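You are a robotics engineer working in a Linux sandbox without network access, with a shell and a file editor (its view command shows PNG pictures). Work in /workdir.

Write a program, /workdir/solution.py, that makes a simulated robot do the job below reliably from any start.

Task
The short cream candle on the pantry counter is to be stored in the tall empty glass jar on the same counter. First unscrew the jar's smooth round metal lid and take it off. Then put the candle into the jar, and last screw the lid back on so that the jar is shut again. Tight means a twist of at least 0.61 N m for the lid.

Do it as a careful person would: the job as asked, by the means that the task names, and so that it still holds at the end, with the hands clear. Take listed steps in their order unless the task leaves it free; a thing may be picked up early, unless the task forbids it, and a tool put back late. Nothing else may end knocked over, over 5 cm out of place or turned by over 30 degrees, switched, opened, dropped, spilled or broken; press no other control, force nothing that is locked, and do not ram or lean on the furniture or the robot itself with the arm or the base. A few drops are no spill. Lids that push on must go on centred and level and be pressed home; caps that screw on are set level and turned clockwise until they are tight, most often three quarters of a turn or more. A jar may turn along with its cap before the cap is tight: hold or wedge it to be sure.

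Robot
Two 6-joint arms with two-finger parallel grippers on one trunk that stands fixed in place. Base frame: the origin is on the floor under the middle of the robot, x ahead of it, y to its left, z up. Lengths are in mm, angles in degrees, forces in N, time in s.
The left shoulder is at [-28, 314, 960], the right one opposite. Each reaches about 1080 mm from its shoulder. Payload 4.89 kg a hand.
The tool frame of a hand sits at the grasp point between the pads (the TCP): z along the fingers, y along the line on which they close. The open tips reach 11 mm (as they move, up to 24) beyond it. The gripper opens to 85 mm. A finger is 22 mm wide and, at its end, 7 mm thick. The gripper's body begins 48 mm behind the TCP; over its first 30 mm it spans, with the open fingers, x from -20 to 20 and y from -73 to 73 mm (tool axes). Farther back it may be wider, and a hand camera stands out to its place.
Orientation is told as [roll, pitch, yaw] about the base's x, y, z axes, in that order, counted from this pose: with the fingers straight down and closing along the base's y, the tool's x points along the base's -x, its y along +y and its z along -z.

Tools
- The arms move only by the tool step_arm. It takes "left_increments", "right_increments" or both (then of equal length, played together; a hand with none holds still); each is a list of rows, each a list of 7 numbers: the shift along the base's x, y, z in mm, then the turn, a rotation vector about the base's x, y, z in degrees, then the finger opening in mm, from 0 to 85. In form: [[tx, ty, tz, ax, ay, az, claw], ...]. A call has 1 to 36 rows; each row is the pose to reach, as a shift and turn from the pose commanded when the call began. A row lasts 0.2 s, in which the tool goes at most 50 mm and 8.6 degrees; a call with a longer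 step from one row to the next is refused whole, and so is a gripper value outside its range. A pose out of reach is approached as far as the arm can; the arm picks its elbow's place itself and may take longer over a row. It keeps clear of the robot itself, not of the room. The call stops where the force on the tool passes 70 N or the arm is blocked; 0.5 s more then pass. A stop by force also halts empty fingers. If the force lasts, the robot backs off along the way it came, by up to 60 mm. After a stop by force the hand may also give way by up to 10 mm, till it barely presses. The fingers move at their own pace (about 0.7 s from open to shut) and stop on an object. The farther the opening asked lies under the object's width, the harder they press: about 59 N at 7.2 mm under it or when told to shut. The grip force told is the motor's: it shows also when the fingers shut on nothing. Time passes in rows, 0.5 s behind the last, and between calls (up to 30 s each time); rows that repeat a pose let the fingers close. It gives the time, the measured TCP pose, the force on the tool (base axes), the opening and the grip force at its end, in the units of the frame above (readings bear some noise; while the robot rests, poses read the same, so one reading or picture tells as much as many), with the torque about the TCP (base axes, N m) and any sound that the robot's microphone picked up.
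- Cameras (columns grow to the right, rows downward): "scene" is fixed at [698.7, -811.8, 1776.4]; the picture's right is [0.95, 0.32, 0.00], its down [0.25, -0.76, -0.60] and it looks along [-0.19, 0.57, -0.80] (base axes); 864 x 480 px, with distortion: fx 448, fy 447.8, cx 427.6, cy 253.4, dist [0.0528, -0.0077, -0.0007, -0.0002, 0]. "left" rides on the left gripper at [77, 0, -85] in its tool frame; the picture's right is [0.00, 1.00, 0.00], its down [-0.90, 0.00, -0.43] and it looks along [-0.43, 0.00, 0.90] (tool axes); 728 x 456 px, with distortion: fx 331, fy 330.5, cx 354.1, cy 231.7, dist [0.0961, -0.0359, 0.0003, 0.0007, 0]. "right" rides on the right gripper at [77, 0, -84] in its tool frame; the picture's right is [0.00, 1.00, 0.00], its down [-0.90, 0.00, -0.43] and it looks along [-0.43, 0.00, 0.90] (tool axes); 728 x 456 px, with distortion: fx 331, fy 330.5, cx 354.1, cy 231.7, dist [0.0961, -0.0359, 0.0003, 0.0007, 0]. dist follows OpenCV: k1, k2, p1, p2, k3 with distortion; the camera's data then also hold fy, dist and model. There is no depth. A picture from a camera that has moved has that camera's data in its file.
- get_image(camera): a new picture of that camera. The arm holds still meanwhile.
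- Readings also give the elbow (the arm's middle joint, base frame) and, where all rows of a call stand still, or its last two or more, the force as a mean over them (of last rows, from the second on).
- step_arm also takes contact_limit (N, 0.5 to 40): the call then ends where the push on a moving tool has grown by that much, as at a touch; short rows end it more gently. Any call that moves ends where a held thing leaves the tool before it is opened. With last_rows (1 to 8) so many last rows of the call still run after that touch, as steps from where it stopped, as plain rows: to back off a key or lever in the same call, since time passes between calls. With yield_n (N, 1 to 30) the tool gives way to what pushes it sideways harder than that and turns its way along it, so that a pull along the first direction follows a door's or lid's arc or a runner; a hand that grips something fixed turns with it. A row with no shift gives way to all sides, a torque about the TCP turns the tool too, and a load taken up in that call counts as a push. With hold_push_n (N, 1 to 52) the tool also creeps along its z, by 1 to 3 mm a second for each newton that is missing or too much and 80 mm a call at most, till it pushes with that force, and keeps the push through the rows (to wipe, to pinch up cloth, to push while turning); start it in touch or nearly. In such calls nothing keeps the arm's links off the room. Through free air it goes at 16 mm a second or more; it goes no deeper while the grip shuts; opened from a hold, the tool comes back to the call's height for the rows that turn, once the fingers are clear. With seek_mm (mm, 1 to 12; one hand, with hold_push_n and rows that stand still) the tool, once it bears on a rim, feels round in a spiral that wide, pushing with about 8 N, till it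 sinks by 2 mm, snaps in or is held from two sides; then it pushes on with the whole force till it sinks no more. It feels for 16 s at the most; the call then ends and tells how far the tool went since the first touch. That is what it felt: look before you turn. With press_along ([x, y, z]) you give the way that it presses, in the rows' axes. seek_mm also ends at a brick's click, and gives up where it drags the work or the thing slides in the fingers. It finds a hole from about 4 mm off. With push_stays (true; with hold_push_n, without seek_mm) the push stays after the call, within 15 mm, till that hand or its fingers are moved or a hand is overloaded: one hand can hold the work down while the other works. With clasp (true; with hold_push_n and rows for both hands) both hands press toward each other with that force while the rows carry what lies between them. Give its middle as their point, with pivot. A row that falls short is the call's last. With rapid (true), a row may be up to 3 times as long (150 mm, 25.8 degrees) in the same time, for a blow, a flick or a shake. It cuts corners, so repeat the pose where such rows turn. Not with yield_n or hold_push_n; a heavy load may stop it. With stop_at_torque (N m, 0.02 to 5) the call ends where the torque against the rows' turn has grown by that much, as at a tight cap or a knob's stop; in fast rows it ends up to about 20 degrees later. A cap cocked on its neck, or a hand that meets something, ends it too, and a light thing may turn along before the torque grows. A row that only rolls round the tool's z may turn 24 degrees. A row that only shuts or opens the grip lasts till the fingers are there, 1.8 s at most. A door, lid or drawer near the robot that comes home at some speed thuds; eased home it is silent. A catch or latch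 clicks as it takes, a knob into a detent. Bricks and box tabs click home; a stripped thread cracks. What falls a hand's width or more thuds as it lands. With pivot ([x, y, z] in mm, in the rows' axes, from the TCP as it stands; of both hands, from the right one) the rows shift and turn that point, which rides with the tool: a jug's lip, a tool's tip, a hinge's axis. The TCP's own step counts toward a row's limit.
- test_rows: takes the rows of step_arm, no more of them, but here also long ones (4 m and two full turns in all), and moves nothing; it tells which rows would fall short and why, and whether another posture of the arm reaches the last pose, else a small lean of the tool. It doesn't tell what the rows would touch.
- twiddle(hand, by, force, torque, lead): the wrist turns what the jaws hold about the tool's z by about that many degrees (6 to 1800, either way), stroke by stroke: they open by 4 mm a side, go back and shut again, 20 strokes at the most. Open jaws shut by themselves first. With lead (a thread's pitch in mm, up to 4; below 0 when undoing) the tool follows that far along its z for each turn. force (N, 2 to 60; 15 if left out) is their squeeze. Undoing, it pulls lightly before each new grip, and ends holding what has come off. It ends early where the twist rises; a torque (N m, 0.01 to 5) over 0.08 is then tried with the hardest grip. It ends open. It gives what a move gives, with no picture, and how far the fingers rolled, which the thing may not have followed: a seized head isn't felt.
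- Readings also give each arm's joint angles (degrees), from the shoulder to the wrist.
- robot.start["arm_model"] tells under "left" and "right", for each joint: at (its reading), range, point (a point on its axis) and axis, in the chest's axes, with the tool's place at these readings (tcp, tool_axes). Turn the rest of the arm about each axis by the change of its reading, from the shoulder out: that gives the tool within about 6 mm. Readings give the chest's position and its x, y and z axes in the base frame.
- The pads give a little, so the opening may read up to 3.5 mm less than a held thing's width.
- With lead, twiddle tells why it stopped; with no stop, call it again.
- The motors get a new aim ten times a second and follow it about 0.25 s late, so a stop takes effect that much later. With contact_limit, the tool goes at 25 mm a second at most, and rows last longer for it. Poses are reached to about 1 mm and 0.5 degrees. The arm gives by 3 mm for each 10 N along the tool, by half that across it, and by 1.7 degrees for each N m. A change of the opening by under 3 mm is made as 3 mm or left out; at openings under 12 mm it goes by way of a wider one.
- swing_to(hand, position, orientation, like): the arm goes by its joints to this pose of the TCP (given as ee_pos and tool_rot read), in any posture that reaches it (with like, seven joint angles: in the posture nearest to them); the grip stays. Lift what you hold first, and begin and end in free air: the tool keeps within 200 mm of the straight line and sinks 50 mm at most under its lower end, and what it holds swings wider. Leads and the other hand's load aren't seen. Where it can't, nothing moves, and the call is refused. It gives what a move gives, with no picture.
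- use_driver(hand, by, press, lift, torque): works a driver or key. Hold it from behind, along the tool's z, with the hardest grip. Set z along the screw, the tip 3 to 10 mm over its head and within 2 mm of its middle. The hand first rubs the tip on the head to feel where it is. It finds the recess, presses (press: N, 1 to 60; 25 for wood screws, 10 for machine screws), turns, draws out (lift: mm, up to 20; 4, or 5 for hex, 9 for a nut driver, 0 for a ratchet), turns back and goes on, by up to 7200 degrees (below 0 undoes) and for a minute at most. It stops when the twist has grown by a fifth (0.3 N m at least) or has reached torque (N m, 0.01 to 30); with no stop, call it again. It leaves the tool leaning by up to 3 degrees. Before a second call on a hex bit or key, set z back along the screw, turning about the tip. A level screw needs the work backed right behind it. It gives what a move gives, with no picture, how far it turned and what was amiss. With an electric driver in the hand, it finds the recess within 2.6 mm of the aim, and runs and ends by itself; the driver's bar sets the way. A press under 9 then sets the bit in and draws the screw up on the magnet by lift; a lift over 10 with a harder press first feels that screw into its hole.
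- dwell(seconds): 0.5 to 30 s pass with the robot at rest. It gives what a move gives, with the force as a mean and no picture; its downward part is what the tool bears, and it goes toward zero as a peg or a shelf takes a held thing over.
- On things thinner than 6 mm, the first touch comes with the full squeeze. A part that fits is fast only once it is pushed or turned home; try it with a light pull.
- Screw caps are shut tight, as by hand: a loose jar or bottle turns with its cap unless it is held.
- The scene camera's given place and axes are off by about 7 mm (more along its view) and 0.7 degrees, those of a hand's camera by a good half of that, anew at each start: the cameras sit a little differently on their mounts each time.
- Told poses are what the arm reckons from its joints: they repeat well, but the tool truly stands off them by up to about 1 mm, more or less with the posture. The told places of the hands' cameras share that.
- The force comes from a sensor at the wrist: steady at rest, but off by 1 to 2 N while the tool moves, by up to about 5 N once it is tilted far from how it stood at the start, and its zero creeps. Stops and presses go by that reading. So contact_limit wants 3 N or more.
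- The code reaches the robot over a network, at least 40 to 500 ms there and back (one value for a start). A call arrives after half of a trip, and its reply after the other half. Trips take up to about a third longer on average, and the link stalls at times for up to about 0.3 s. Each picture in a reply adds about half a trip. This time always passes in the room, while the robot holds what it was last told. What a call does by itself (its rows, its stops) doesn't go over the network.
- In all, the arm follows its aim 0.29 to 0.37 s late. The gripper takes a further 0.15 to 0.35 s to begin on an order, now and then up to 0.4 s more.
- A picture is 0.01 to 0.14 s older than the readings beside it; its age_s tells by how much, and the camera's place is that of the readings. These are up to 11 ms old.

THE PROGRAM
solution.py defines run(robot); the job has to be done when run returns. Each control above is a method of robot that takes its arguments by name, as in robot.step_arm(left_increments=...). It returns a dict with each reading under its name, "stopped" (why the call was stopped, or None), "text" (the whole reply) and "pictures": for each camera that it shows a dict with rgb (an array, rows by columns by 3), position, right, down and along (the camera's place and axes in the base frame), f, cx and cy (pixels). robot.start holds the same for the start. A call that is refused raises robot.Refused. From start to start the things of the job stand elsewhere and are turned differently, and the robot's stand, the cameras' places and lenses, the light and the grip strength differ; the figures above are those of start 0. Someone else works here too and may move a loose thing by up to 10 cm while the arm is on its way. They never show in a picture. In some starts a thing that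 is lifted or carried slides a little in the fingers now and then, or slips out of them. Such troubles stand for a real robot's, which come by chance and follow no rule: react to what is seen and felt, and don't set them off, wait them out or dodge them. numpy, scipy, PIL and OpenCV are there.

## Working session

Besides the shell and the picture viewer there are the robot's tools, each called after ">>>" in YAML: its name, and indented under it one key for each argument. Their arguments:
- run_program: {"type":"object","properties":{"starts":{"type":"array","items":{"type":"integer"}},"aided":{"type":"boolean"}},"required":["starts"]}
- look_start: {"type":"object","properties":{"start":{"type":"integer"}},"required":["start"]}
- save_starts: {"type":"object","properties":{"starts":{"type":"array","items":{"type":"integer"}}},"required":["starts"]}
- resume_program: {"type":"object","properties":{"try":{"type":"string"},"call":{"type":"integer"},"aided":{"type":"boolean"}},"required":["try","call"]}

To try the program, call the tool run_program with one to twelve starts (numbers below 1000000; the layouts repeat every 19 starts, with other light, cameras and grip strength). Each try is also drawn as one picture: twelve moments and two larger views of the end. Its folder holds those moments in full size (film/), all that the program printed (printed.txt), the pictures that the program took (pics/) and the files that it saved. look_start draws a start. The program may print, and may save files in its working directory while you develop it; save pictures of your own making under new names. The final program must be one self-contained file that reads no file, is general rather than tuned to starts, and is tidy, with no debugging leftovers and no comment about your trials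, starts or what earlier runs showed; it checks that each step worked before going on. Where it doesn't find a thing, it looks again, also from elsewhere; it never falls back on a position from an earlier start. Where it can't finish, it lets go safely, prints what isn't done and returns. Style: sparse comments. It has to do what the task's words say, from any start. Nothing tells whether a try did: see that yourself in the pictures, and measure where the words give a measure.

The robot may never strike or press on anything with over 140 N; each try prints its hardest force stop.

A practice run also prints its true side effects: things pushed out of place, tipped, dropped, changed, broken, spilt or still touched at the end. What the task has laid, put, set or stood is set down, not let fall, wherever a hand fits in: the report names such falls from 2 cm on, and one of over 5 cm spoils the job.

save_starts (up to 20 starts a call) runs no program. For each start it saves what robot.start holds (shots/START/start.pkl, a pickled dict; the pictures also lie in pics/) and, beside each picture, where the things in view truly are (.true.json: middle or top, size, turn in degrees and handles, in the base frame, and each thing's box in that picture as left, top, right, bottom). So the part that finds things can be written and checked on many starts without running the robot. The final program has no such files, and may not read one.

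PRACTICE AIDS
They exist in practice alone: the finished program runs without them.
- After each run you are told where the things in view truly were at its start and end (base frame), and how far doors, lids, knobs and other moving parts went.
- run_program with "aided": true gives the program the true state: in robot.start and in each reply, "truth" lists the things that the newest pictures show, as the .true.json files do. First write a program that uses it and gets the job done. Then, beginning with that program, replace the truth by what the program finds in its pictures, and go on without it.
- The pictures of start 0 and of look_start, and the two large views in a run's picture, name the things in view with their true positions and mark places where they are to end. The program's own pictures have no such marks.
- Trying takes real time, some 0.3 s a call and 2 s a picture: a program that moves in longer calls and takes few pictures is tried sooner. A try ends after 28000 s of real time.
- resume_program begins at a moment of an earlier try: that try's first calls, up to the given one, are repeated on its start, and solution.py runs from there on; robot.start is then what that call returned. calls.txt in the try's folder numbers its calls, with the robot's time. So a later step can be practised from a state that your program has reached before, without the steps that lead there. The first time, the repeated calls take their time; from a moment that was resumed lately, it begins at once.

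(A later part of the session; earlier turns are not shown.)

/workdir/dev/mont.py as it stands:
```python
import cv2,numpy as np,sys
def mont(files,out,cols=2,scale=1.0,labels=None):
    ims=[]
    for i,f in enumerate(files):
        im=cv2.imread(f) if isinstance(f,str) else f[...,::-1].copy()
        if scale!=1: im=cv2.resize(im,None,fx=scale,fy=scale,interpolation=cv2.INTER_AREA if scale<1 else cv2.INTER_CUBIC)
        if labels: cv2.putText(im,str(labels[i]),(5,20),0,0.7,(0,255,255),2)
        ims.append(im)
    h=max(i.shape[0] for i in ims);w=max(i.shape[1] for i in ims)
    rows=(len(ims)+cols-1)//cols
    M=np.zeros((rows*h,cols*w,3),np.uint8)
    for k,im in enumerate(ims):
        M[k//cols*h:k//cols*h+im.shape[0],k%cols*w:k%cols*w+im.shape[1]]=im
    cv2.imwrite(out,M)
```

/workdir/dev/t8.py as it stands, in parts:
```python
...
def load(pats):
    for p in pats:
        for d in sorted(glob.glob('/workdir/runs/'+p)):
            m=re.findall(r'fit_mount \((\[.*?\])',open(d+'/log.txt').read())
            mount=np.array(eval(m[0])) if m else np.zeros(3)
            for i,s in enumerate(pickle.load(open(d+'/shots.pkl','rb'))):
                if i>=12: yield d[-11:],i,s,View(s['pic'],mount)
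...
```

View /workdir/runs/040_start89/film.png

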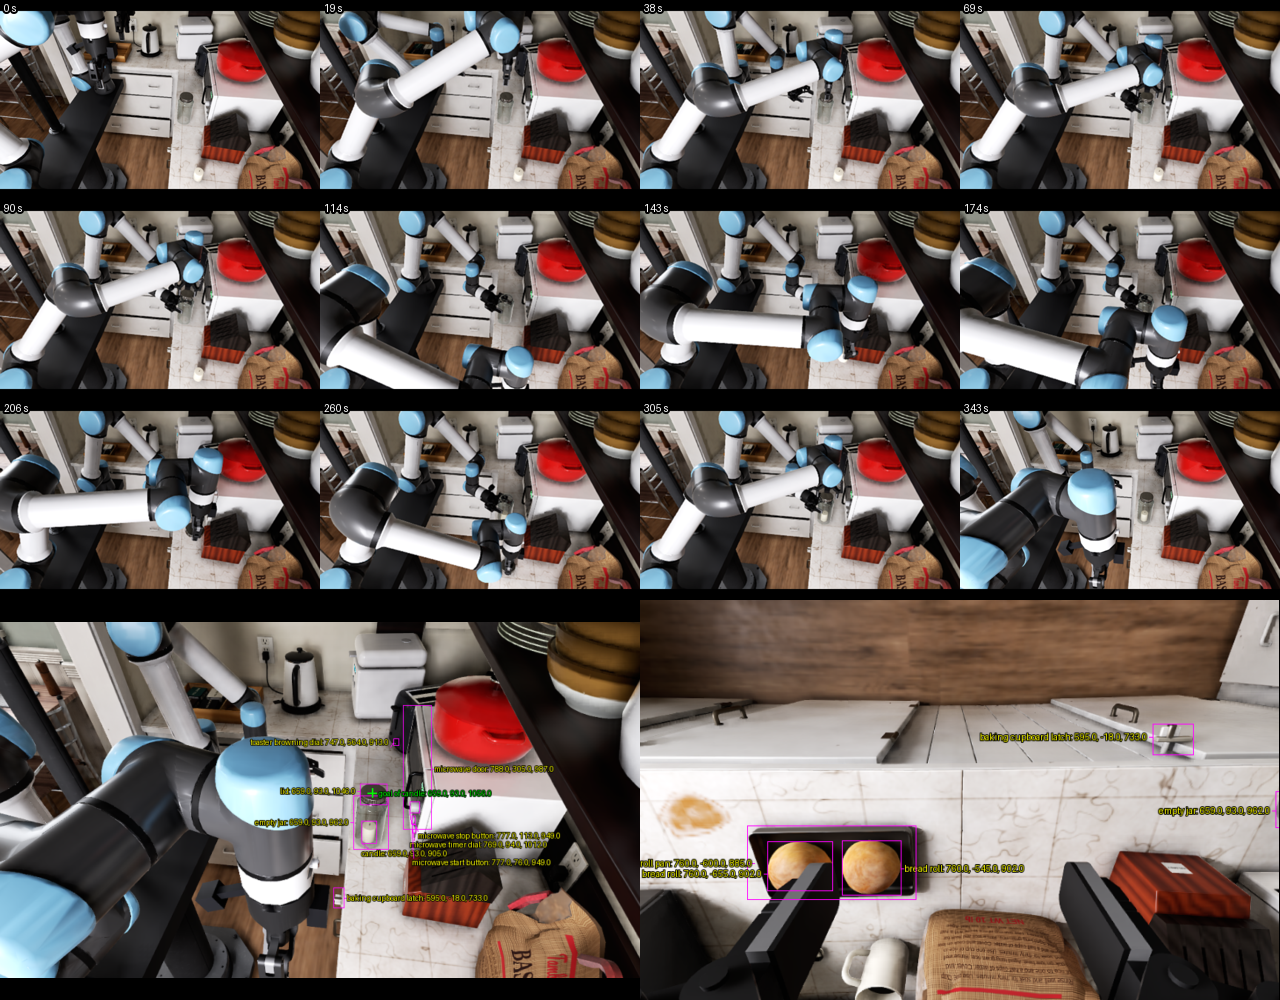

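View /tmp/m.png

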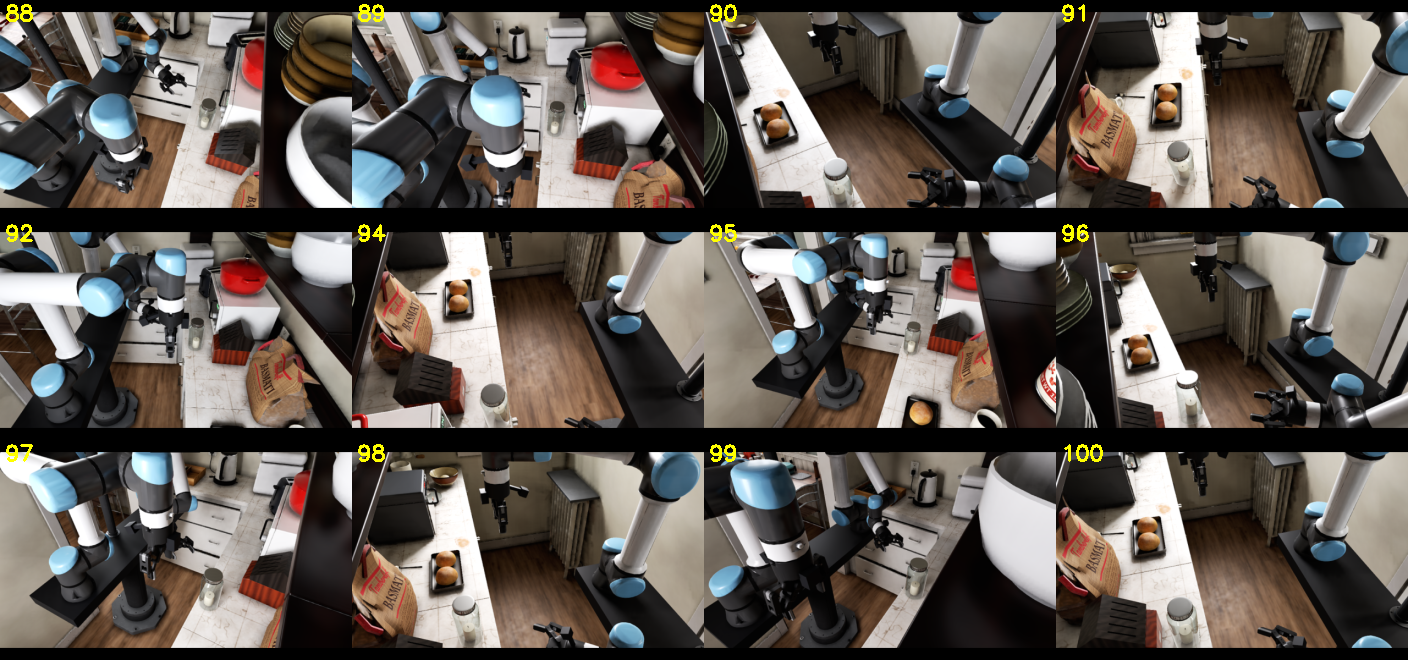

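>>> run_program:
  starts: [101,102,103,104,105,125,112,115,121,134,109,140]

```text
start 101: the program ran to its end; ended at 255 s after 130 calls; force stops 0; side effects: none; picture: runs/041_start101/film.png
truly, at the start (base frame, mm): empty jar middle [671.0, 93.0, 962.0], turned 79.0 degrees; candle middle [733.0, -417.0, 901.0], turned -26.0 degrees; lid middle [671.0, 93.0, 1045.0], turned 79.0 degrees
truly, at the end (base frame, mm): empty jar middle [672.0, 93.0, 962.0], turned 80.0 degrees; candle middle [674.0, 94.0, 905.0], turned -18.0 degrees; lid middle [672.0, 93.0, 1046.0], turned 154.0 degrees; microwave stop button middle [776.0, 113.0, 949.0], slid to -0.0 (shut 0.0, open 3.0); microwave timer dial middle [769.0, 94.0, 1012.0], turned to 0.0 degrees (shut 0.0, open 180.0); microwave door middle [788.0, 305.0, 987.0], turned to 0.0 degrees (shut 0.0, open 95.0); microwave start button middle [776.0, 76.0, 949.0], slid to -0.0 (shut 0.0, open 3.0); baking cupboard latch middle [595.0, -18.0, 733.0], turned to -0.0 degrees (shut 0.0, open 90.0); bread roll middle [760.0, -545.0, 902.0]; roll pan middle [760.0, -600.0, 885.0], turned -90.0 degrees; toaster browning dial middle [747.0, 564.0, 913.0], turned to 100.0 degrees (shut 0.0, open 250.0); bread roll middle [760.0, -655.0, 902.0]
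truly, parts that move: microwave door turns from 0 (shut) to 95 (open) degrees: 0 at the start, 0 to 0 on the way, 0 at the end; microwave timer dial turns from 0 (shut) to 180 (open) degrees: 0 at the start, 0 to 0 on the way, 0 at the end; microwave stop button slides from 0 (shut) to 3 (open) mm: -0 at the start, -0 to -0 on the way, -0 at the end; microwave start button slides from 0 (shut) to 3 (open) mm: -0 at the start, -0 to -0 on the way, -0 at the end; baking cupboard latch turns from 0 (shut) to 90 (open) degrees: -0 at the start, -0 to -0 on the way, -0 at the end; toaster browning dial turns from 0 (shut) to 250 (open) degrees: 100 at the start, 100 to 100 on the way, 100 at the end
The lid was turned by 264 degrees to a twist of 0.93 N m.
The candle is in the jar and the lid is tight.

start 102: the program ran to its end; ended at 275 s after 133 calls; force stops 0; side effects: none; picture: runs/041_start102/film.png
truly, at the start (base frame, mm): empty jar middle [695.0, -251.0, 962.0], turned -154.0 degrees; candle middle [810.0, -265.0, 901.0], turned -175.0 degrees; lid middle [695.0, -251.0, 1045.0], turned -154.0 degrees
truly, at the end (base frame, mm): empty jar middle [696.0, -251.0, 962.0], turned -154.0 degrees; candle middle [695.0, -250.0, 905.0], turned -178.0 degrees; lid middle [696.0, -251.0, 1046.0], turned 8.0 degrees; baking cupboard latch middle [595.0, -18.0, 733.0], turned to -0.0 degrees (shut 0.0, open 90.0); microwave start button middle [776.0, 76.0, 949.0], slid to -0.0 (shut 0.0, open 3.0); slotted wooden block middle [837.0, -90.0, 975.0], turned -94.0 degrees; microwave timer dial middle [769.0, 94.0, 1012.0], turned to 0.0 degrees (shut 0.0, open 180.0); microwave stop button middle [776.0, 113.0, 949.0], slid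 to -0.0 (shut 0.0, open 3.0); bread roll middle [760.0, -545.0, 902.0]; roll pan middle [760.0, -600.0, 885.0], turned -90.0 degrees; bread roll middle [760.0, -655.0, 902.0]
truly, parts that move: microwave door turns from 0 (shut) to 95 (open) degrees: 0 at the start, 0 to 0 on the way, 0 at the end; microwave timer dial turns from 0 (shut) to 180 (open) degrees: 0 at the start, 0 to 0 on the way, 0 at the end; microwave stop button slides from 0 (shut) to 3 (open) mm: -0 at the start, -0 to -0 on the way, -0 at the end; microwave start button slides from 0 (shut) to 3 (open) mm: -0 at the start, -0 to -0 on the way, -0 at the end; baking cupboard latch turns from 0 (shut) to 90 (open) degrees: -0 at the start, -0 to -0 on the way, -0 at the end
The lid was turned by 264 degrees to a twist of 0.93 N m.
The candle is in the jar and the lid is tight.

start 103: the program ran to its end; ended at 299 s after 147 calls; force stops 0; side effects: none; picture: runs/041_start103/film.png
truly, at the start (base frame, mm): empty jar middle [713.0, -228.0, 962.0], turned 50.0 degrees; candle middle [690.0, -553.0, 901.0], turned -106.0 degrees; lid middle [713.0, -228.0, 1045.0], turned 50.0 degrees
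truly, at the end (base frame, mm): empty jar middle [713.0, -228.0, 962.0], turned 50.0 degrees; candle middle [715.0, -229.0, 905.0], turned -101.0 degrees; lid middle [713.0, -228.0, 1046.0], turned 179.0 degrees; baking cupboard latch middle [645.0, -18.0, 733.0], turned to -0.0 degrees (shut 0.0, open 90.0); microwave start button middle [827.0, 76.0, 949.0], slid to -0.0 (shut 0.0, open 3.0); microwave timer dial middle [819.0, 94.0, 1012.0], turned to 0.0 degrees (shut 0.0, open 180.0); slotted wooden block middle [887.0, -90.0, 975.0], turned -94.0 degrees; microwave stop button middle [827.0, 113.0, 949.0], slid to -0.0 (shut 0.0, open 3.0); bread roll middle [810.0, -545.0, 902.0]
truly, parts that move: microwave timer dial turns from 0 (shut) to 180 (open) degrees: 0 at the start, 0 to 0 on the way, 0 at the end; microwave stop button slides from 0 (shut) to 3 (open) mm: -0 at the start, -0 to -0 on the way, -0 at the end; microwave door turns from 0 (shut) to 95 (open) degrees: 0 at the start, 0 to 0 on the way, 0 at the end; microwave start button slides from 0 (shut) to 3 (open) mm: -0 at the start, -0 to -0 on the way, -0 at the end; baking cupboard latch turns from 0 (shut) to 90 (open) degrees: -0 at the start, -0 to -0 on the way, -0 at the end
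Something has slipped out of the fingers.
The lid was turned by 263 degrees to a twist of 0.94 N m.
The candle is in the jar and the lid is tight.

start 104: the program ran to its end; ended at 283 s after 130 calls; force stops 0; side effects: none; picture: runs/041_start104/film.png
truly, at the start (base frame, mm): empty jar middle [658.0, -55.0, 962.0], turned -50.0 degrees; candle middle [656.0, -483.0, 901.0], turned 61.0 degrees; lid middle [658.0, -55.0, 1045.0], turned -50.0 degrees; microwave timer dial middle [769.0, 94.0, 1012.0], turned to 0.0 degrees (shut 0.0, open 180.0)
truly, at the end (base frame, mm): empty jar middle [658.0, -54.0, 962.0], turned -51.0 degrees; candle middle [660.0, -55.0, 905.0], turned 64.0 degrees; lid middle [658.0, -54.0, 1046.0], turned 29.0 degrees; baking cupboard latch middle [595.0, -18.0, 733.0], turned to -0.0 degrees (shut 0.0, open 90.0); microwave timer dial middle [769.0, 94.0, 1012.0], turned to 0.0 degrees (shut 0.0, open 180.0); microwave start button middle [776.0, 76.0, 949.0], slid to -0.0 (shut 0.0, open 3.0); microwave stop button middle [776.0, 113.0, 949.0], slid to -0.0 (shut 0.0, open 3.0); microwave door middle [788.0, 305.0, 987.0], turned to 0.0 degrees (shut 0.0, open 95.0); bread roll middle [760.0, -545.0, 902.0]; slotted wooden block middle [837.0, -90.0, 975.0], turned -94.0 degrees; roll pan middle [760.0, -600.0, 885.0], turned -90.0 degrees; bread roll middle [760.0, -655.0, 902.0]
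truly, parts that move: microwave timer dial turns from 0 (shut) to 180 (open) degrees: 0 at the start, 0 to 0 on the way, 0 at the end; microwave door turns from 0 (shut) to 95 (open) degrees: 0 at the start, 0 to 0 on the way, 0 at the end; microwave stop button slides from 0 (shut) to 3 (open) mm: -0 at the start, -0 to -0 on the way, -0 at the end; microwave start button slides from 0 (shut) to 3 (open) mm: -0 at the start, -0 to -0 on the way, -0 at the end; baking cupboard latch turns from 0 (shut) to 90 (open) degrees: -0 at the start, -0 to -0 on the way, -0 at the end
The lid was turned by 264 degrees to a twist of 0.96 N m.
The candle is in the jar and the lid is tight.

start 105: the program ran to its end; ended at 288 s after 143 calls; force stops 0; side effects: none; picture: runs/041_start105/film.png
truly, at the start (base frame, mm): empty jar middle [668.0, -147.0, 962.0], turned -173.0 degrees; candle middle [703.0, -255.0, 901.0], turned 14.0 degrees; lid middle [668.0, -147.0, 1045.0], turned -173.0 degrees
truly, at the end (base frame, mm): empty jar middle [668.0, -147.0, 962.0], turned -171.0 degrees; candle middle [668.0, -147.0, 905.0], turned 2.0 degrees; lid middle [668.0, -147.0, 1046.0], turned -143.0 degrees; baking cupboard latch middle [595.0, -18.0, 733.0], turned to -0.0 degrees (shut 0.0, open 90.0); microwave start button middle [776.0, 76.0, 949.0], slid to -0.0 (shut 0.0, open 3.0); microwave timer dial middle [769.0, 94.0, 1012.0], turned to 0.0 degrees (shut 0.0, open 180.0); microwave stop button middle [776.0, 113.0, 949.0], slid to -0.0 (shut 0.0, open 3.0); slotted wooden block middle [837.0, -90.0, 975.0], turned -94.0 degrees; bread roll middle [760.0, -545.0, 902.0]; roll pan middle [760.0, -600.0, 885.0], turned -90.0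 degrees; bread roll middle [760.0, -655.0, 902.0]; microwave door middle [788.0, 305.0, 987.0], turned to 0.0 degrees (shut 0.0, open 95.0)
truly, parts that move: microwave door turns from 0 (shut) to 95 (open) degrees: 0 at the start, 0 to 0 on the way, 0 at the end; microwave timer dial turns from 0 (shut) to 180 (open) degrees: 0 at the start, 0 to 0 on the way, 0 at the end; microwave stop button slides from 0 (shut) to 3 (open) mm: -0 at the start, -0 to -0 on the way, -0 at the end; microwave start button slides from 0 (shut) to 3 (open) mm: -0 at the start, -0 to -0 on the way, -0 at the end; baking cupboard latch turns from 0 (shut) to 90 (open) degrees: -0 at the start, -0 to -0 on the way, -0 at the end
The lid was turned by 264 degrees to a twist of 0.91 N m.
The candle is in the jar and the lid is tight.

start 125: the program ran to its end; ended at 320 s after 146 calls; force stops 0; side effects: none; picture: runs/041_start125/film.png
truly, at the start (base frame, mm): empty jar middle [754.0, -309.0, 962.0], turned -154.0 degrees; candle middle [696.0, -461.0, 901.0], turned -89.0 degrees
truly, at the end (base frame, mm): empty jar middle [755.0, -308.0, 962.0], turned -153.0 degrees; candle middle [765.0, -306.0, 905.0], turned -98.0 degrees; lid middle [755.0, -308.0, 1046.0], turned -81.0 degrees; baking cupboard latch middle [645.0, -18.0, 733.0], turned to -0.0 degrees (shut 0.0, open 90.0); slotted wooden block middle [887.0, -90.0, 975.0], turned -94.0 degrees; microwave start button middle [827.0, 76.0, 949.0], slid to -0.0 (shut 0.0, open 3.0); microwave timer dial middle [819.0, 94.0, 1012.0], turned to 0.0 degrees (shut 0.0, open 180.0); microwave stop button middle [827.0, 113.0, 949.0], slid to -0.0 (shut 0.0, open 3.0); bread roll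 middle [810.0, -545.0, 902.0]
truly, parts that move: microwave timer dial turns from 0 (shut) to 180 (open) degrees: 0 at the start, 0 to 0 on the way, 0 at the end; microwave stop button slides from 0 (shut) to 3 (open) mm: -0 at the start, -0 to -0 on the way, -0 at the end; microwave door turns from 0 (shut) to 95 (open) degrees: 0 at the start, 0 to 0 on the way, 0 at the end; microwave start button slides from 0 (shut) to 3 (open) mm: -0 at the start, -0 to -0 on the way, -0 at the end; baking cupboard latch turns from 0 (shut) to 90 (open) degrees: -0 at the start, -0 to -0 on the way, -0 at the end
The lid was turned by 265 degrees to a twist of 0.99 N m.
The candle is in the jar and the lid is tight.

start 112: the program ran to its end; ended at 261 s after 129 calls; force stops 0; side effects: none; picture: runs/041_start112/film.png
truly, at the start (base frame, mm): empty jar middle [689.0, -295.0, 962.0], turned 172.0 degrees; candle middle [759.0, -419.0, 901.0], turned 49.0 degrees
truly, at the end (base frame, mm): empty jar middle [689.0, -295.0, 962.0], turned 172.0 degrees; candle middle [689.0, -296.0, 905.0], turned 48.0 degrees; lid middle [689.0, -295.0, 1046.0], turned -91.0 degrees; baking cupboard latch middle [595.0, -68.0, 733.0], turned to -0.0 degrees (shut 0.0, open 90.0); microwave start button middle [776.0, 26.0, 949.0], slid to -0.0 (shut 0.0, open 3.0); slotted wooden block middle [837.0, -140.0, 975.0], turned -94.0 degrees; microwave timer dial middle [769.0, 44.0, 1012.0], turned to 0.0 degrees (shut 0.0, open 180.0); microwave stop button middle [776.0, 63.0, 949.0], slid to -0.0 (shut 0.0, open 3.0); bread roll middle [760.0, -595.0, 902.0]
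truly, parts that move: microwave door turns from 0 (shut) to 95 (open) degrees: 0 at the start, 0 to 0 on the way, 0 at the end; microwave timer dial turns from 0 (shut) to 180 (open) degrees: 0 at the start, 0 to 0 on the way, 0 at the end; microwave stop button slides from 0 (shut) to 3 (open) mm: -0 at the start, -0 to -0 on the way, -0 at the end; microwave start button slides from 0 (shut) to 3 (open) mm: -0 at the start, -0 to -0 on the way, -0 at the end; baking cupboard latch turns from 0 (shut) to 90 (open) degrees: -0 at the start, -0 to -0 on the way, -0 at the end
The lid was turned by 267 degrees to a twist of 1.06 N m.
The candle is in the jar and the lid is tight.

start 115: the program ran to its end; ended at 257 s after 131 calls; force stops 0; side effects: none; picture: runs/041_start115/film.png
truly, at the start (base frame, mm): empty jar middle [700.0, -172.0, 962.0], turned 168.0 degrees; candle middle [843.0, -287.0, 901.0], turned 154.0 degrees; lid middle [700.0, -172.0, 1045.0], turned 168.0 degrees
truly, at the end (base frame, mm): empty jar middle [700.0, -172.0, 962.0], turned 168.0 degrees; candle middle [702.0, -181.0, 905.0], turned 131.0 degrees; lid middle [700.0, -172.0, 1046.0], turned -113.0 degrees; baking cupboard latch middle [645.0, -18.0, 733.0], turned to -0.0 degrees (shut 0.0, open 90.0); microwave start button middle [827.0, 76.0, 949.0], slid to -0.0 (shut 0.0, open 3.0); microwave timer dial middle [819.0, 94.0, 1012.0], turned to 0.0 degrees (shut 0.0, open 180.0); microwave stop button middle [827.0, 113.0, 949.0], slid to -0.0 (shut 0.0, open 3.0); slotted wooden block middle [887.0, -90.0, 975.0], turned -94.0 degrees; bread roll middle [810.0, -545.0, 902.0]
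truly, parts that move: microwave timer dial turns from 0 (shut) to 180 (open) degrees: 0 at the start, 0 to 0 on the way, 0 at the end; microwave stop button slides from 0 (shut) to 3 (open) mm: -0 at the start, -0 to -0 on the way, -0 at the end; microwave door turns from 0 (shut) to 95 (open) degrees: 0 at the start, 0 to 0 on the way, 0 at the end; microwave start button slides from 0 (shut) to 3 (open) mm: -0 at the start, -0 to -0 on the way, -0 at the end; baking cupboard latch turns from 0 (shut) to 90 (open) degrees: -0 at the start, -0 to -0 on the way, -0 at the end
The lid was turned by 263 degrees to a twist of 0.96 N m.
The candle is in the jar and the lid is tight.

start 121: the program ran to its end; ended at 278 s after 132 calls; force stops 0; side effects: none; picture: runs/041_start121/film.png
truly, at the start (base frame, mm): empty jar middle [695.0, -251.0, 962.0], turned -154.0 degrees; candle middle [810.0, -265.0, 901.0], turned -175.0 degrees; lid middle [695.0, -251.0, 1045.0], turned -154.0 degrees
truly, at the end (base frame, mm): empty jar middle [695.0, -252.0, 962.0], turned -155.0 degrees; candle middle [695.0, -253.0, 905.0], turned -176.0 degrees; lid middle [695.0, -252.0, 1046.0], turned -69.0 degrees; baking cupboard latch middle [595.0, -18.0, 733.0], turned to -0.0 degrees (shut 0.0, open 90.0); slotted wooden block middle [837.0, -90.0, 975.0], turned -94.0 degrees; microwave start button middle [776.0, 76.0, 949.0], slid to -0.0 (shut 0.0, open 3.0); microwave timer dial middle [769.0, 94.0, 1012.0], turned to 0.0 degrees (shut 0.0, open 180.0); microwave stop button middle [776.0, 113.0, 949.0], slid to -0.0 (shut 0.0, open 3.0); bread roll middle [760.0, -545.0, 902.0]; roll pan middle [760.0, -600.0, 885.0], turned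 -90.0 degrees; bread roll middle [760.0, -655.0, 902.0]
truly, parts that move: microwave door turns from 0 (shut) to 95 (open) degrees: 0 at the start, 0 to 0 on the way, 0 at the end; microwave timer dial turns from 0 (shut) to 180 (open) degrees: 0 at the start, 0 to 0 on the way, 0 at the end; microwave stop button slides from 0 (shut) to 3 (open) mm: -0 at the start, -0 to -0 on the way, -0 at the end; microwave start button slides from 0 (shut) to 3 (open) mm: -0 at the start, -0 to -0 on the way, -0 at the end; baking cupboard latch turns from 0 (shut) to 90 (open) degrees: -0 at the start, -0 to -0 on the way, -0 at the end
The lid was turned by 263 degrees to a twist of 0.97 N m.
The candle is in the jar and the lid is tight.

start 134: the program ran to its end; ended at 303 s after 129 calls; force stops 0; side effects: none; picture: runs/041_start134/film.png
truly, at the start (base frame, mm): empty jar middle [700.0, -172.0, 962.0], turned 168.0 degrees; candle middle [843.0, -287.0, 901.0], turned 154.0 degrees; lid middle [700.0, -172.0, 1045.0], turned 168.0 degrees
truly, at the end (base frame, mm): empty jar middle [700.0, -173.0, 962.0], turned 167.0 degrees; candle middle [701.0, -173.0, 905.0], turned 157.0 degrees; lid middle [700.0, -173.0, 1046.0], turned -113.0 degrees; baking cupboard latch middle [645.0, -18.0, 733.0], turned to -0.0 degrees (shut 0.0, open 90.0); microwave start button middle [826.0, 76.0, 949.0], slid to -0.0 (shut 0.0, open 3.0); microwave timer dial middle [819.0, 94.0, 1012.0], turned to 0.0 degrees (shut 0.0, open 180.0); microwave stop button middle [826.0, 113.0, 949.0], slid to -0.0 (shut 0.0, open 3.0); slotted wooden block middle [887.0, -90.0, 975.0], turned -94.0 degrees; bread roll middle [810.0, -545.0,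 902.0]
truly, parts that move: microwave timer dial turns from 0 (shut) to 180 (open) degrees: 0 at the start, 0 to 0 on the way, 0 at the end; microwave stop button slides from 0 (shut) to 3 (open) mm: -0 at the start, -0 to -0 on the way, -0 at the end; microwave door turns from 0 (shut) to 95 (open) degrees: 0 at the start, 0 to 0 on the way, 0 at the end; microwave start button slides from 0 (shut) to 3 (open) mm: -0 at the start, -0 to -0 on the way, -0 at the end; baking cupboard latch turns from 0 (shut) to 90 (open) degrees: -0 at the start, -0 to -0 on the way, -0 at the end
The lid was turned by 263 degrees to a twist of 0.97 N m.
The candle is in the jar and the lid is tight.

start 109: the program ran to its end; ended at 363 s after 178 calls; force stops 0; side effects: none; picture: runs/041_start109/film.png
truly, at the start (base frame, mm): empty jar middle [659.0, -141.0, 962.0], turned -102.0 degrees; candle middle [757.0, -231.0, 901.0], turned -101.0 degrees; lid middle [659.0, -141.0, 1045.0], turned -102.0 degrees
truly, at the end (base frame, mm): empty jar middle [660.0, -141.0, 962.0], turned -103.0 degrees; candle middle [659.0, -141.0, 905.0], turned -42.0 degrees; lid middle [660.0, -141.0, 1046.0], turned -23.0 degrees; baking cupboard latch middle [595.0, -18.0, 733.0], turned to -0.0 degrees (shut 0.0, open 90.0); microwave timer dial middle [769.0, 94.0, 1012.0], turned to 0.0 degrees (shut 0.0, open 180.0); microwave start button middle [777.0, 76.0, 949.0], slid to -0.0 (shut 0.0, open 3.0); microwave stop button middle [777.0, 113.0, 949.0], slid to -0.0 (shut 0.0, open 3.0); slotted wooden block middle [837.0, -90.0, 975.0], turned -94.0 degrees; bread roll middle [760.0, -545.0, 902.0]; roll pan middle [760.0, -600.0, 885.0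], turned -90.0 degrees; bread roll middle [760.0, -655.0, 902.0]; microwave door middle [788.0, 305.0, 987.0], turned to 0.0 degrees (shut 0.0, open 95.0)
truly, parts that move: microwave door turns from 0 (shut) to 95 (open) degrees: 0 at the start, 0 to 0 on the way, 0 at the end; microwave timer dial turns from 0 (shut) to 180 (open) degrees: 0 at the start, 0 to 0 on the way, 0 at the end; microwave stop button slides from 0 (shut) to 3 (open) mm: -0 at the start, -0 to -0 on the way, -0 at the end; microwave start button slides from 0 (shut) to 3 (open) mm: -0 at the start, -0 to -0 on the way, -0 at the end; baking cupboard latch turns from 0 (shut) to 90 (open) degrees: -0 at the start, -0 to -0 on the way, -0 at the end
The lid was turned by 263 degrees to a twist of 0.98 N m.
The candle is in the jar and the lid is tight.

start 140: the program ran to its end; ended at 258 s after 132 calls; force stops 0; side effects: none; picture: runs/041_start140/film.png
truly, at the start (base frame, mm): empty jar middle [695.0, -251.0, 962.0], turned -154.0 degrees; candle middle [810.0, -265.0, 901.0], turned -175.0 degrees; lid middle [695.0, -251.0, 1045.0], turned -154.0 degrees
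truly, at the end (base frame, mm): empty jar middle [695.0, -251.0, 962.0], turned -154.0 degrees; candle middle [701.0, -244.0, 905.0], turned -160.0 degrees; lid middle [695.0, -251.0, 1046.0], turned -68.0 degrees; baking cupboard latch middle [595.0, -18.0, 733.0], turned to -0.0 degrees (shut 0.0, open 90.0); microwave start button middle [776.0, 76.0, 949.0], slid to -0.0 (shut 0.0, open 3.0); slotted wooden block middle [837.0, -90.0, 975.0], turned -94.0 degrees; microwave timer dial middle [769.0, 94.0, 1012.0], turned to 0.0 degrees (shut 0.0, open 180.0); microwave stop button middle [776.0, 113.0, 949.0], slid to -0.0 (shut 0.0, open 3.0); bread roll middle [760.0, -545.0, 902.0]; roll pan middle [760.0, -600.0, 885.0], turned -90.0 degrees; bread roll middle [760.0, -655.0, 902.0]
truly, parts that move: microwave door turns from 0 (shut) to 95 (open) degrees: 0 at the start, 0 to 0 on the way, 0 at the end; microwave timer dial turns from 0 (shut) to 180 (open) degrees: 0 at the start, 0 to 0 on the way, 0 at the end; microwave stop button slides from 0 (shut) to 3 (open) mm: -0 at the start, -0 to -0 on the way, -0 at the end; microwave start button slides from 0 (shut) to 3 (open) mm: -0 at the start, -0 to -0 on the way, -0 at the end; baking cupboard latch turns from 0 (shut) to 90 (open) degrees: -0 at the start, -0 to -0 on the way, -0 at the end
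The lid was turned by 264 degrees to a twist of 0.91 N m.
The candle is in the jar and the lid is tight.
```

```bash
cd /workdir/dev; python - <<'E'
import glob,json,numpy as np
from mont import mont
for s,out,a,b in ((103,'/tmp/a.png',12,24),(109,'/tmp/b.png',12,28)):
    fs=sorted(f for f in glob.glob(f'/workdir/runs/041_start{s}/pics/*_right.png') if '000_' not in f)
    print(s,len(fs))
    fs=fs[a:b]
    for f in fs:
        j=json.load(open(f[:-3]+'json')); print(f[-13:],np.round(j['position']),np.round(j['along'],2))
    mont(fs,out,4,0.5,labels=[f[-13:-10] for f in fs])
E
```

```text
103 28
061_right.png [ 683. -424. 1169.] [ 0.31  0.31 -0.9 ]
073_right.png [ 610. -552. 1170.] [ 0.43  0.01 -0.9 ]
076_right.png [ 631. -502. 1170.] [ 0.33 -0.28 -0.9 ]
080_right.png [ 630. -502. 1039.] [ 0.33 -0.28 -0.9 ]
093_right.png [ 706. -212. 1195.] [ 0.04 -0.43 -0.9 ]
097_right.png [ 613. -551. 1169.] [ 0.43  0.   -0.9 ]
101_right.png [ 625. -503. 1169.] [ 0.3  -0.31 -0.9 ]
105_right.png [ 625. -502. 1040.] [ 0.3  -0.31 -0.9 ]
123_right.png [ 707. -210. 1194.] [ 0.04 -0.43 -0.9 ]
127_right.png [ 660. -369. 1168.] [ 0.43  0.   -0.9 ]
130_right.png [ 660. -368. 1169.] [ 0.43 -0.   -0.9 ]
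133_right.png [ 660. -366. 1002.] [ 0.43 -0.   -0.9 ]
109 33
061_right.png [ 610. -329. 1170.] [ 0.43  0.   -0.9 ]
073_right.png [ 668. -230. 1170.] [ 0.43  0.   -0.9 ]
076_right.png [ 691. -274. 1168.] [ 0.36  0.25 -0.9 ]
080_right.png [ 691. -275. 1039.] [ 0.36  0.25 -0.9 ]
085_right.png [ 669. -231. 1170.] [ 0.43 -0.   -0.9 ]
089_right.png [ 778. -238. 1169.] [ 0.43  0.   -0.9 ]
093_right.png [ 778. -236. 1040.] [ 0.43  0.   -0.9 ]
101_right.png [ 669. -238. 1170.] [ 0.43  0.01 -0.9 ]
106_right.png [ 752. -254. 1139.] [ 0.7   0.12 -0.7 ]
110_right.png [ 752. -254. 1008.] [ 0.7   0.12 -0.7 ]
131_right.png [ 580. -389. 1169.] [ 0.43  0.   -0.9 ]
134_right.png [ 580. -387. 1169.] [ 0.43  0.   -0.9 ]
138_right.png [ 582. -387. 1040.] [ 0.43  0.   -0.9 ]
155_right.png [ 654. -124. 1195.] [ 0.04 -0.42 -0.91]
159_right.png [ 610. -328. 1169.] [ 0.43 -0.   -0.9 ]
163_right.png [ 608. -329. 1170.] [ 0.43  0.01 -0.9 ]
```

View /tmp/a.png

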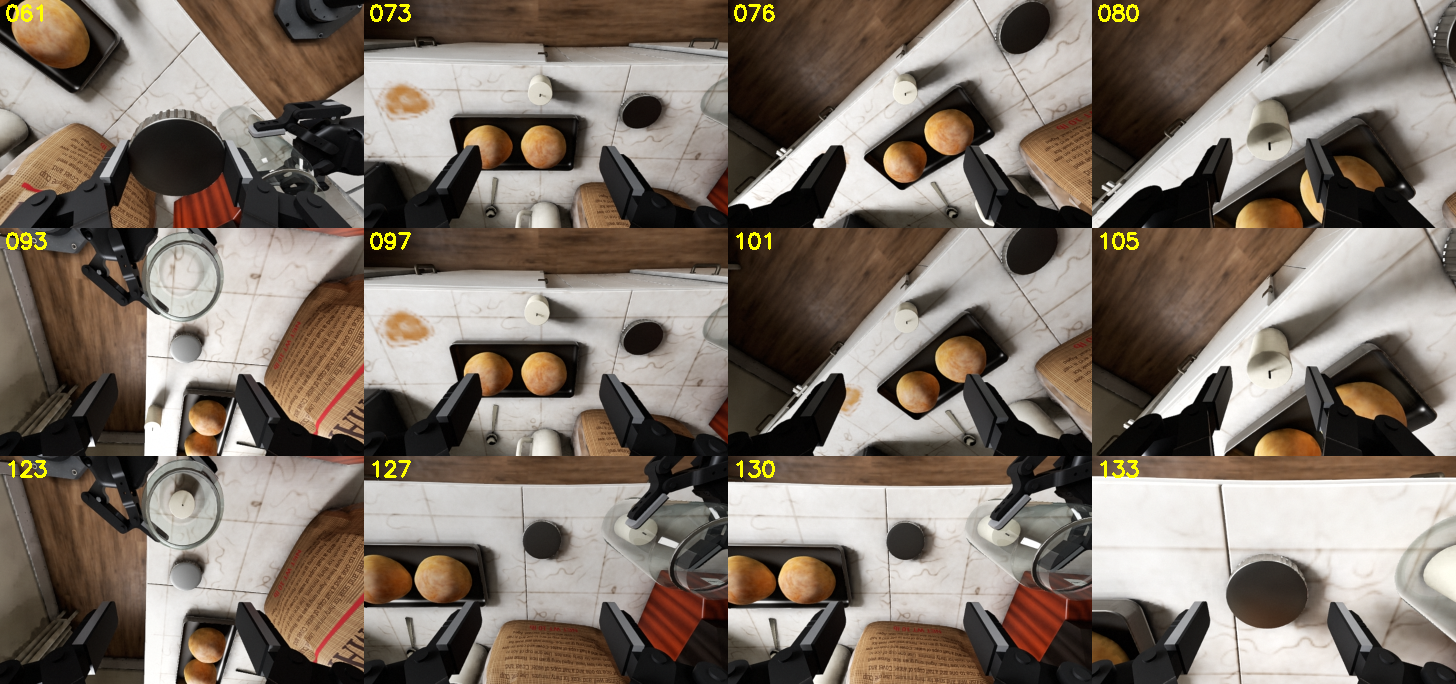

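View /tmp/b.png

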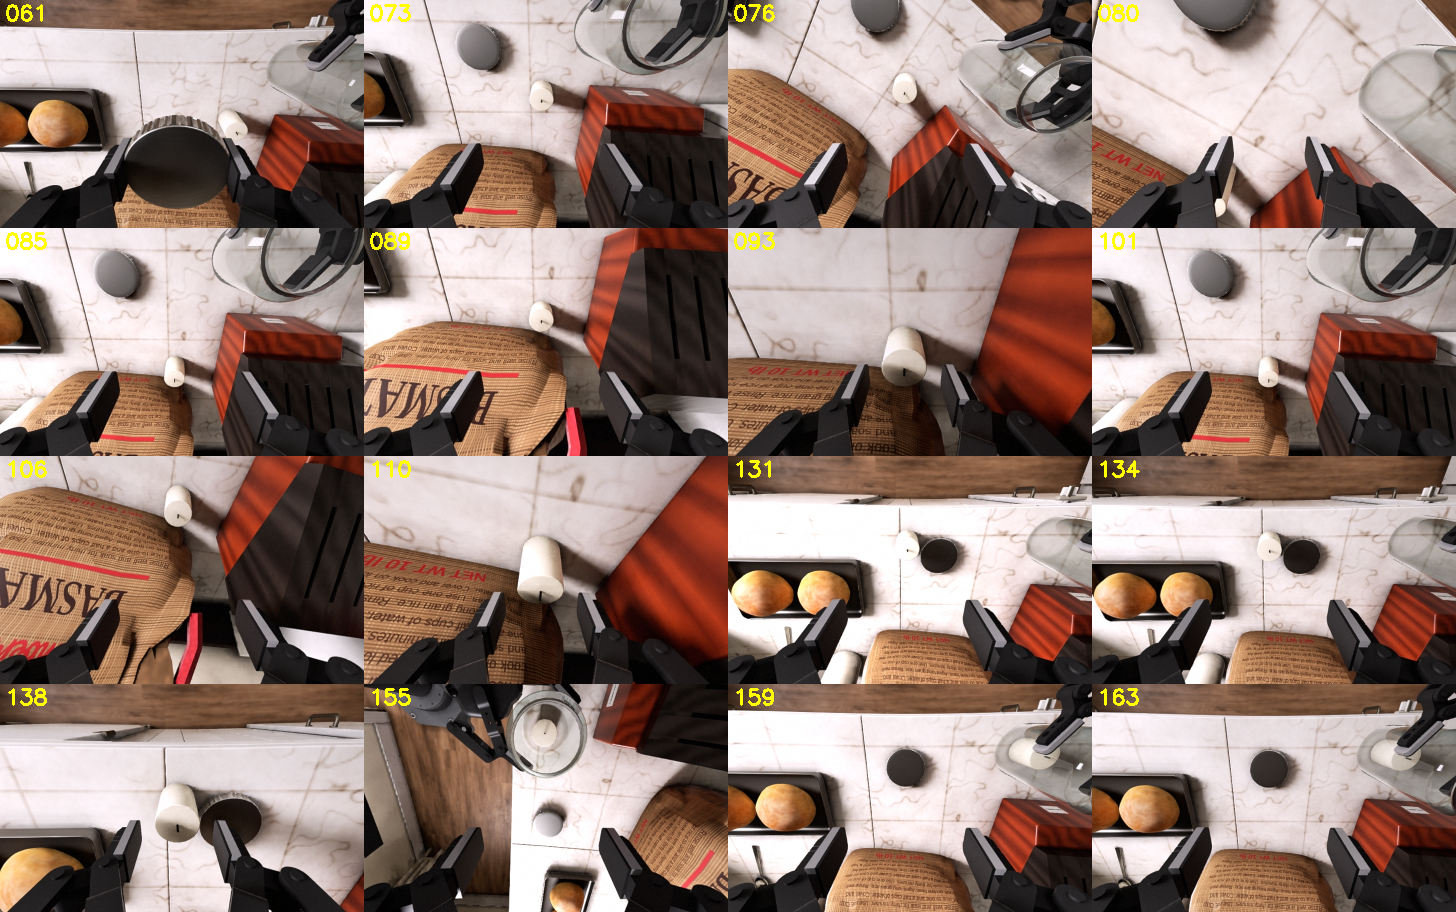

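```bash
cd /workdir; cmp solution.py runs/041_start140/solution.py && cmp solution.py runs/040_start88/solution.py && echo "same as tested"; grep -nE "open\(|pickle|truth|import os|imwrite|sleep" solution.py; grep -n "#" solution.py; grep -h "twist" runs/04[01]_*/printed.txt | awk '{print $12}' | sort -n | sed -n '1p;$p'; grep -l "slipped\|badly" runs/04[01]_*/printed.txt
```

```text
same as tested
21:# Under the shelf, beyond x = LANE, the right hand stays at LOW; HIGH carries things over the jar.
31:# Outlines of the hands from above as discs: ahead, to the left, radius, height over the TCP.
41:# Pairs give the value for the thing as it should stand, then for it fallen over.
207:    # A wick that doesn't show is hidden behind the far end.
452:    # Looking and getting about
507:    # The jar
607:    # The lid
627:                # Still stiff: the jar turns along, so the next try presses it on the counter.
681:    # Setting things on the counter
747:    # Taking things from the counter
841:                # The wick, or else the leaning wrist, is to point to the robot.
852:    # The candle
885:    # Shutting the jar
958:    # Beginning and end
0.91
1.06
runs/040_start89/printed.txt
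runs/041_start103/printed.txt
```

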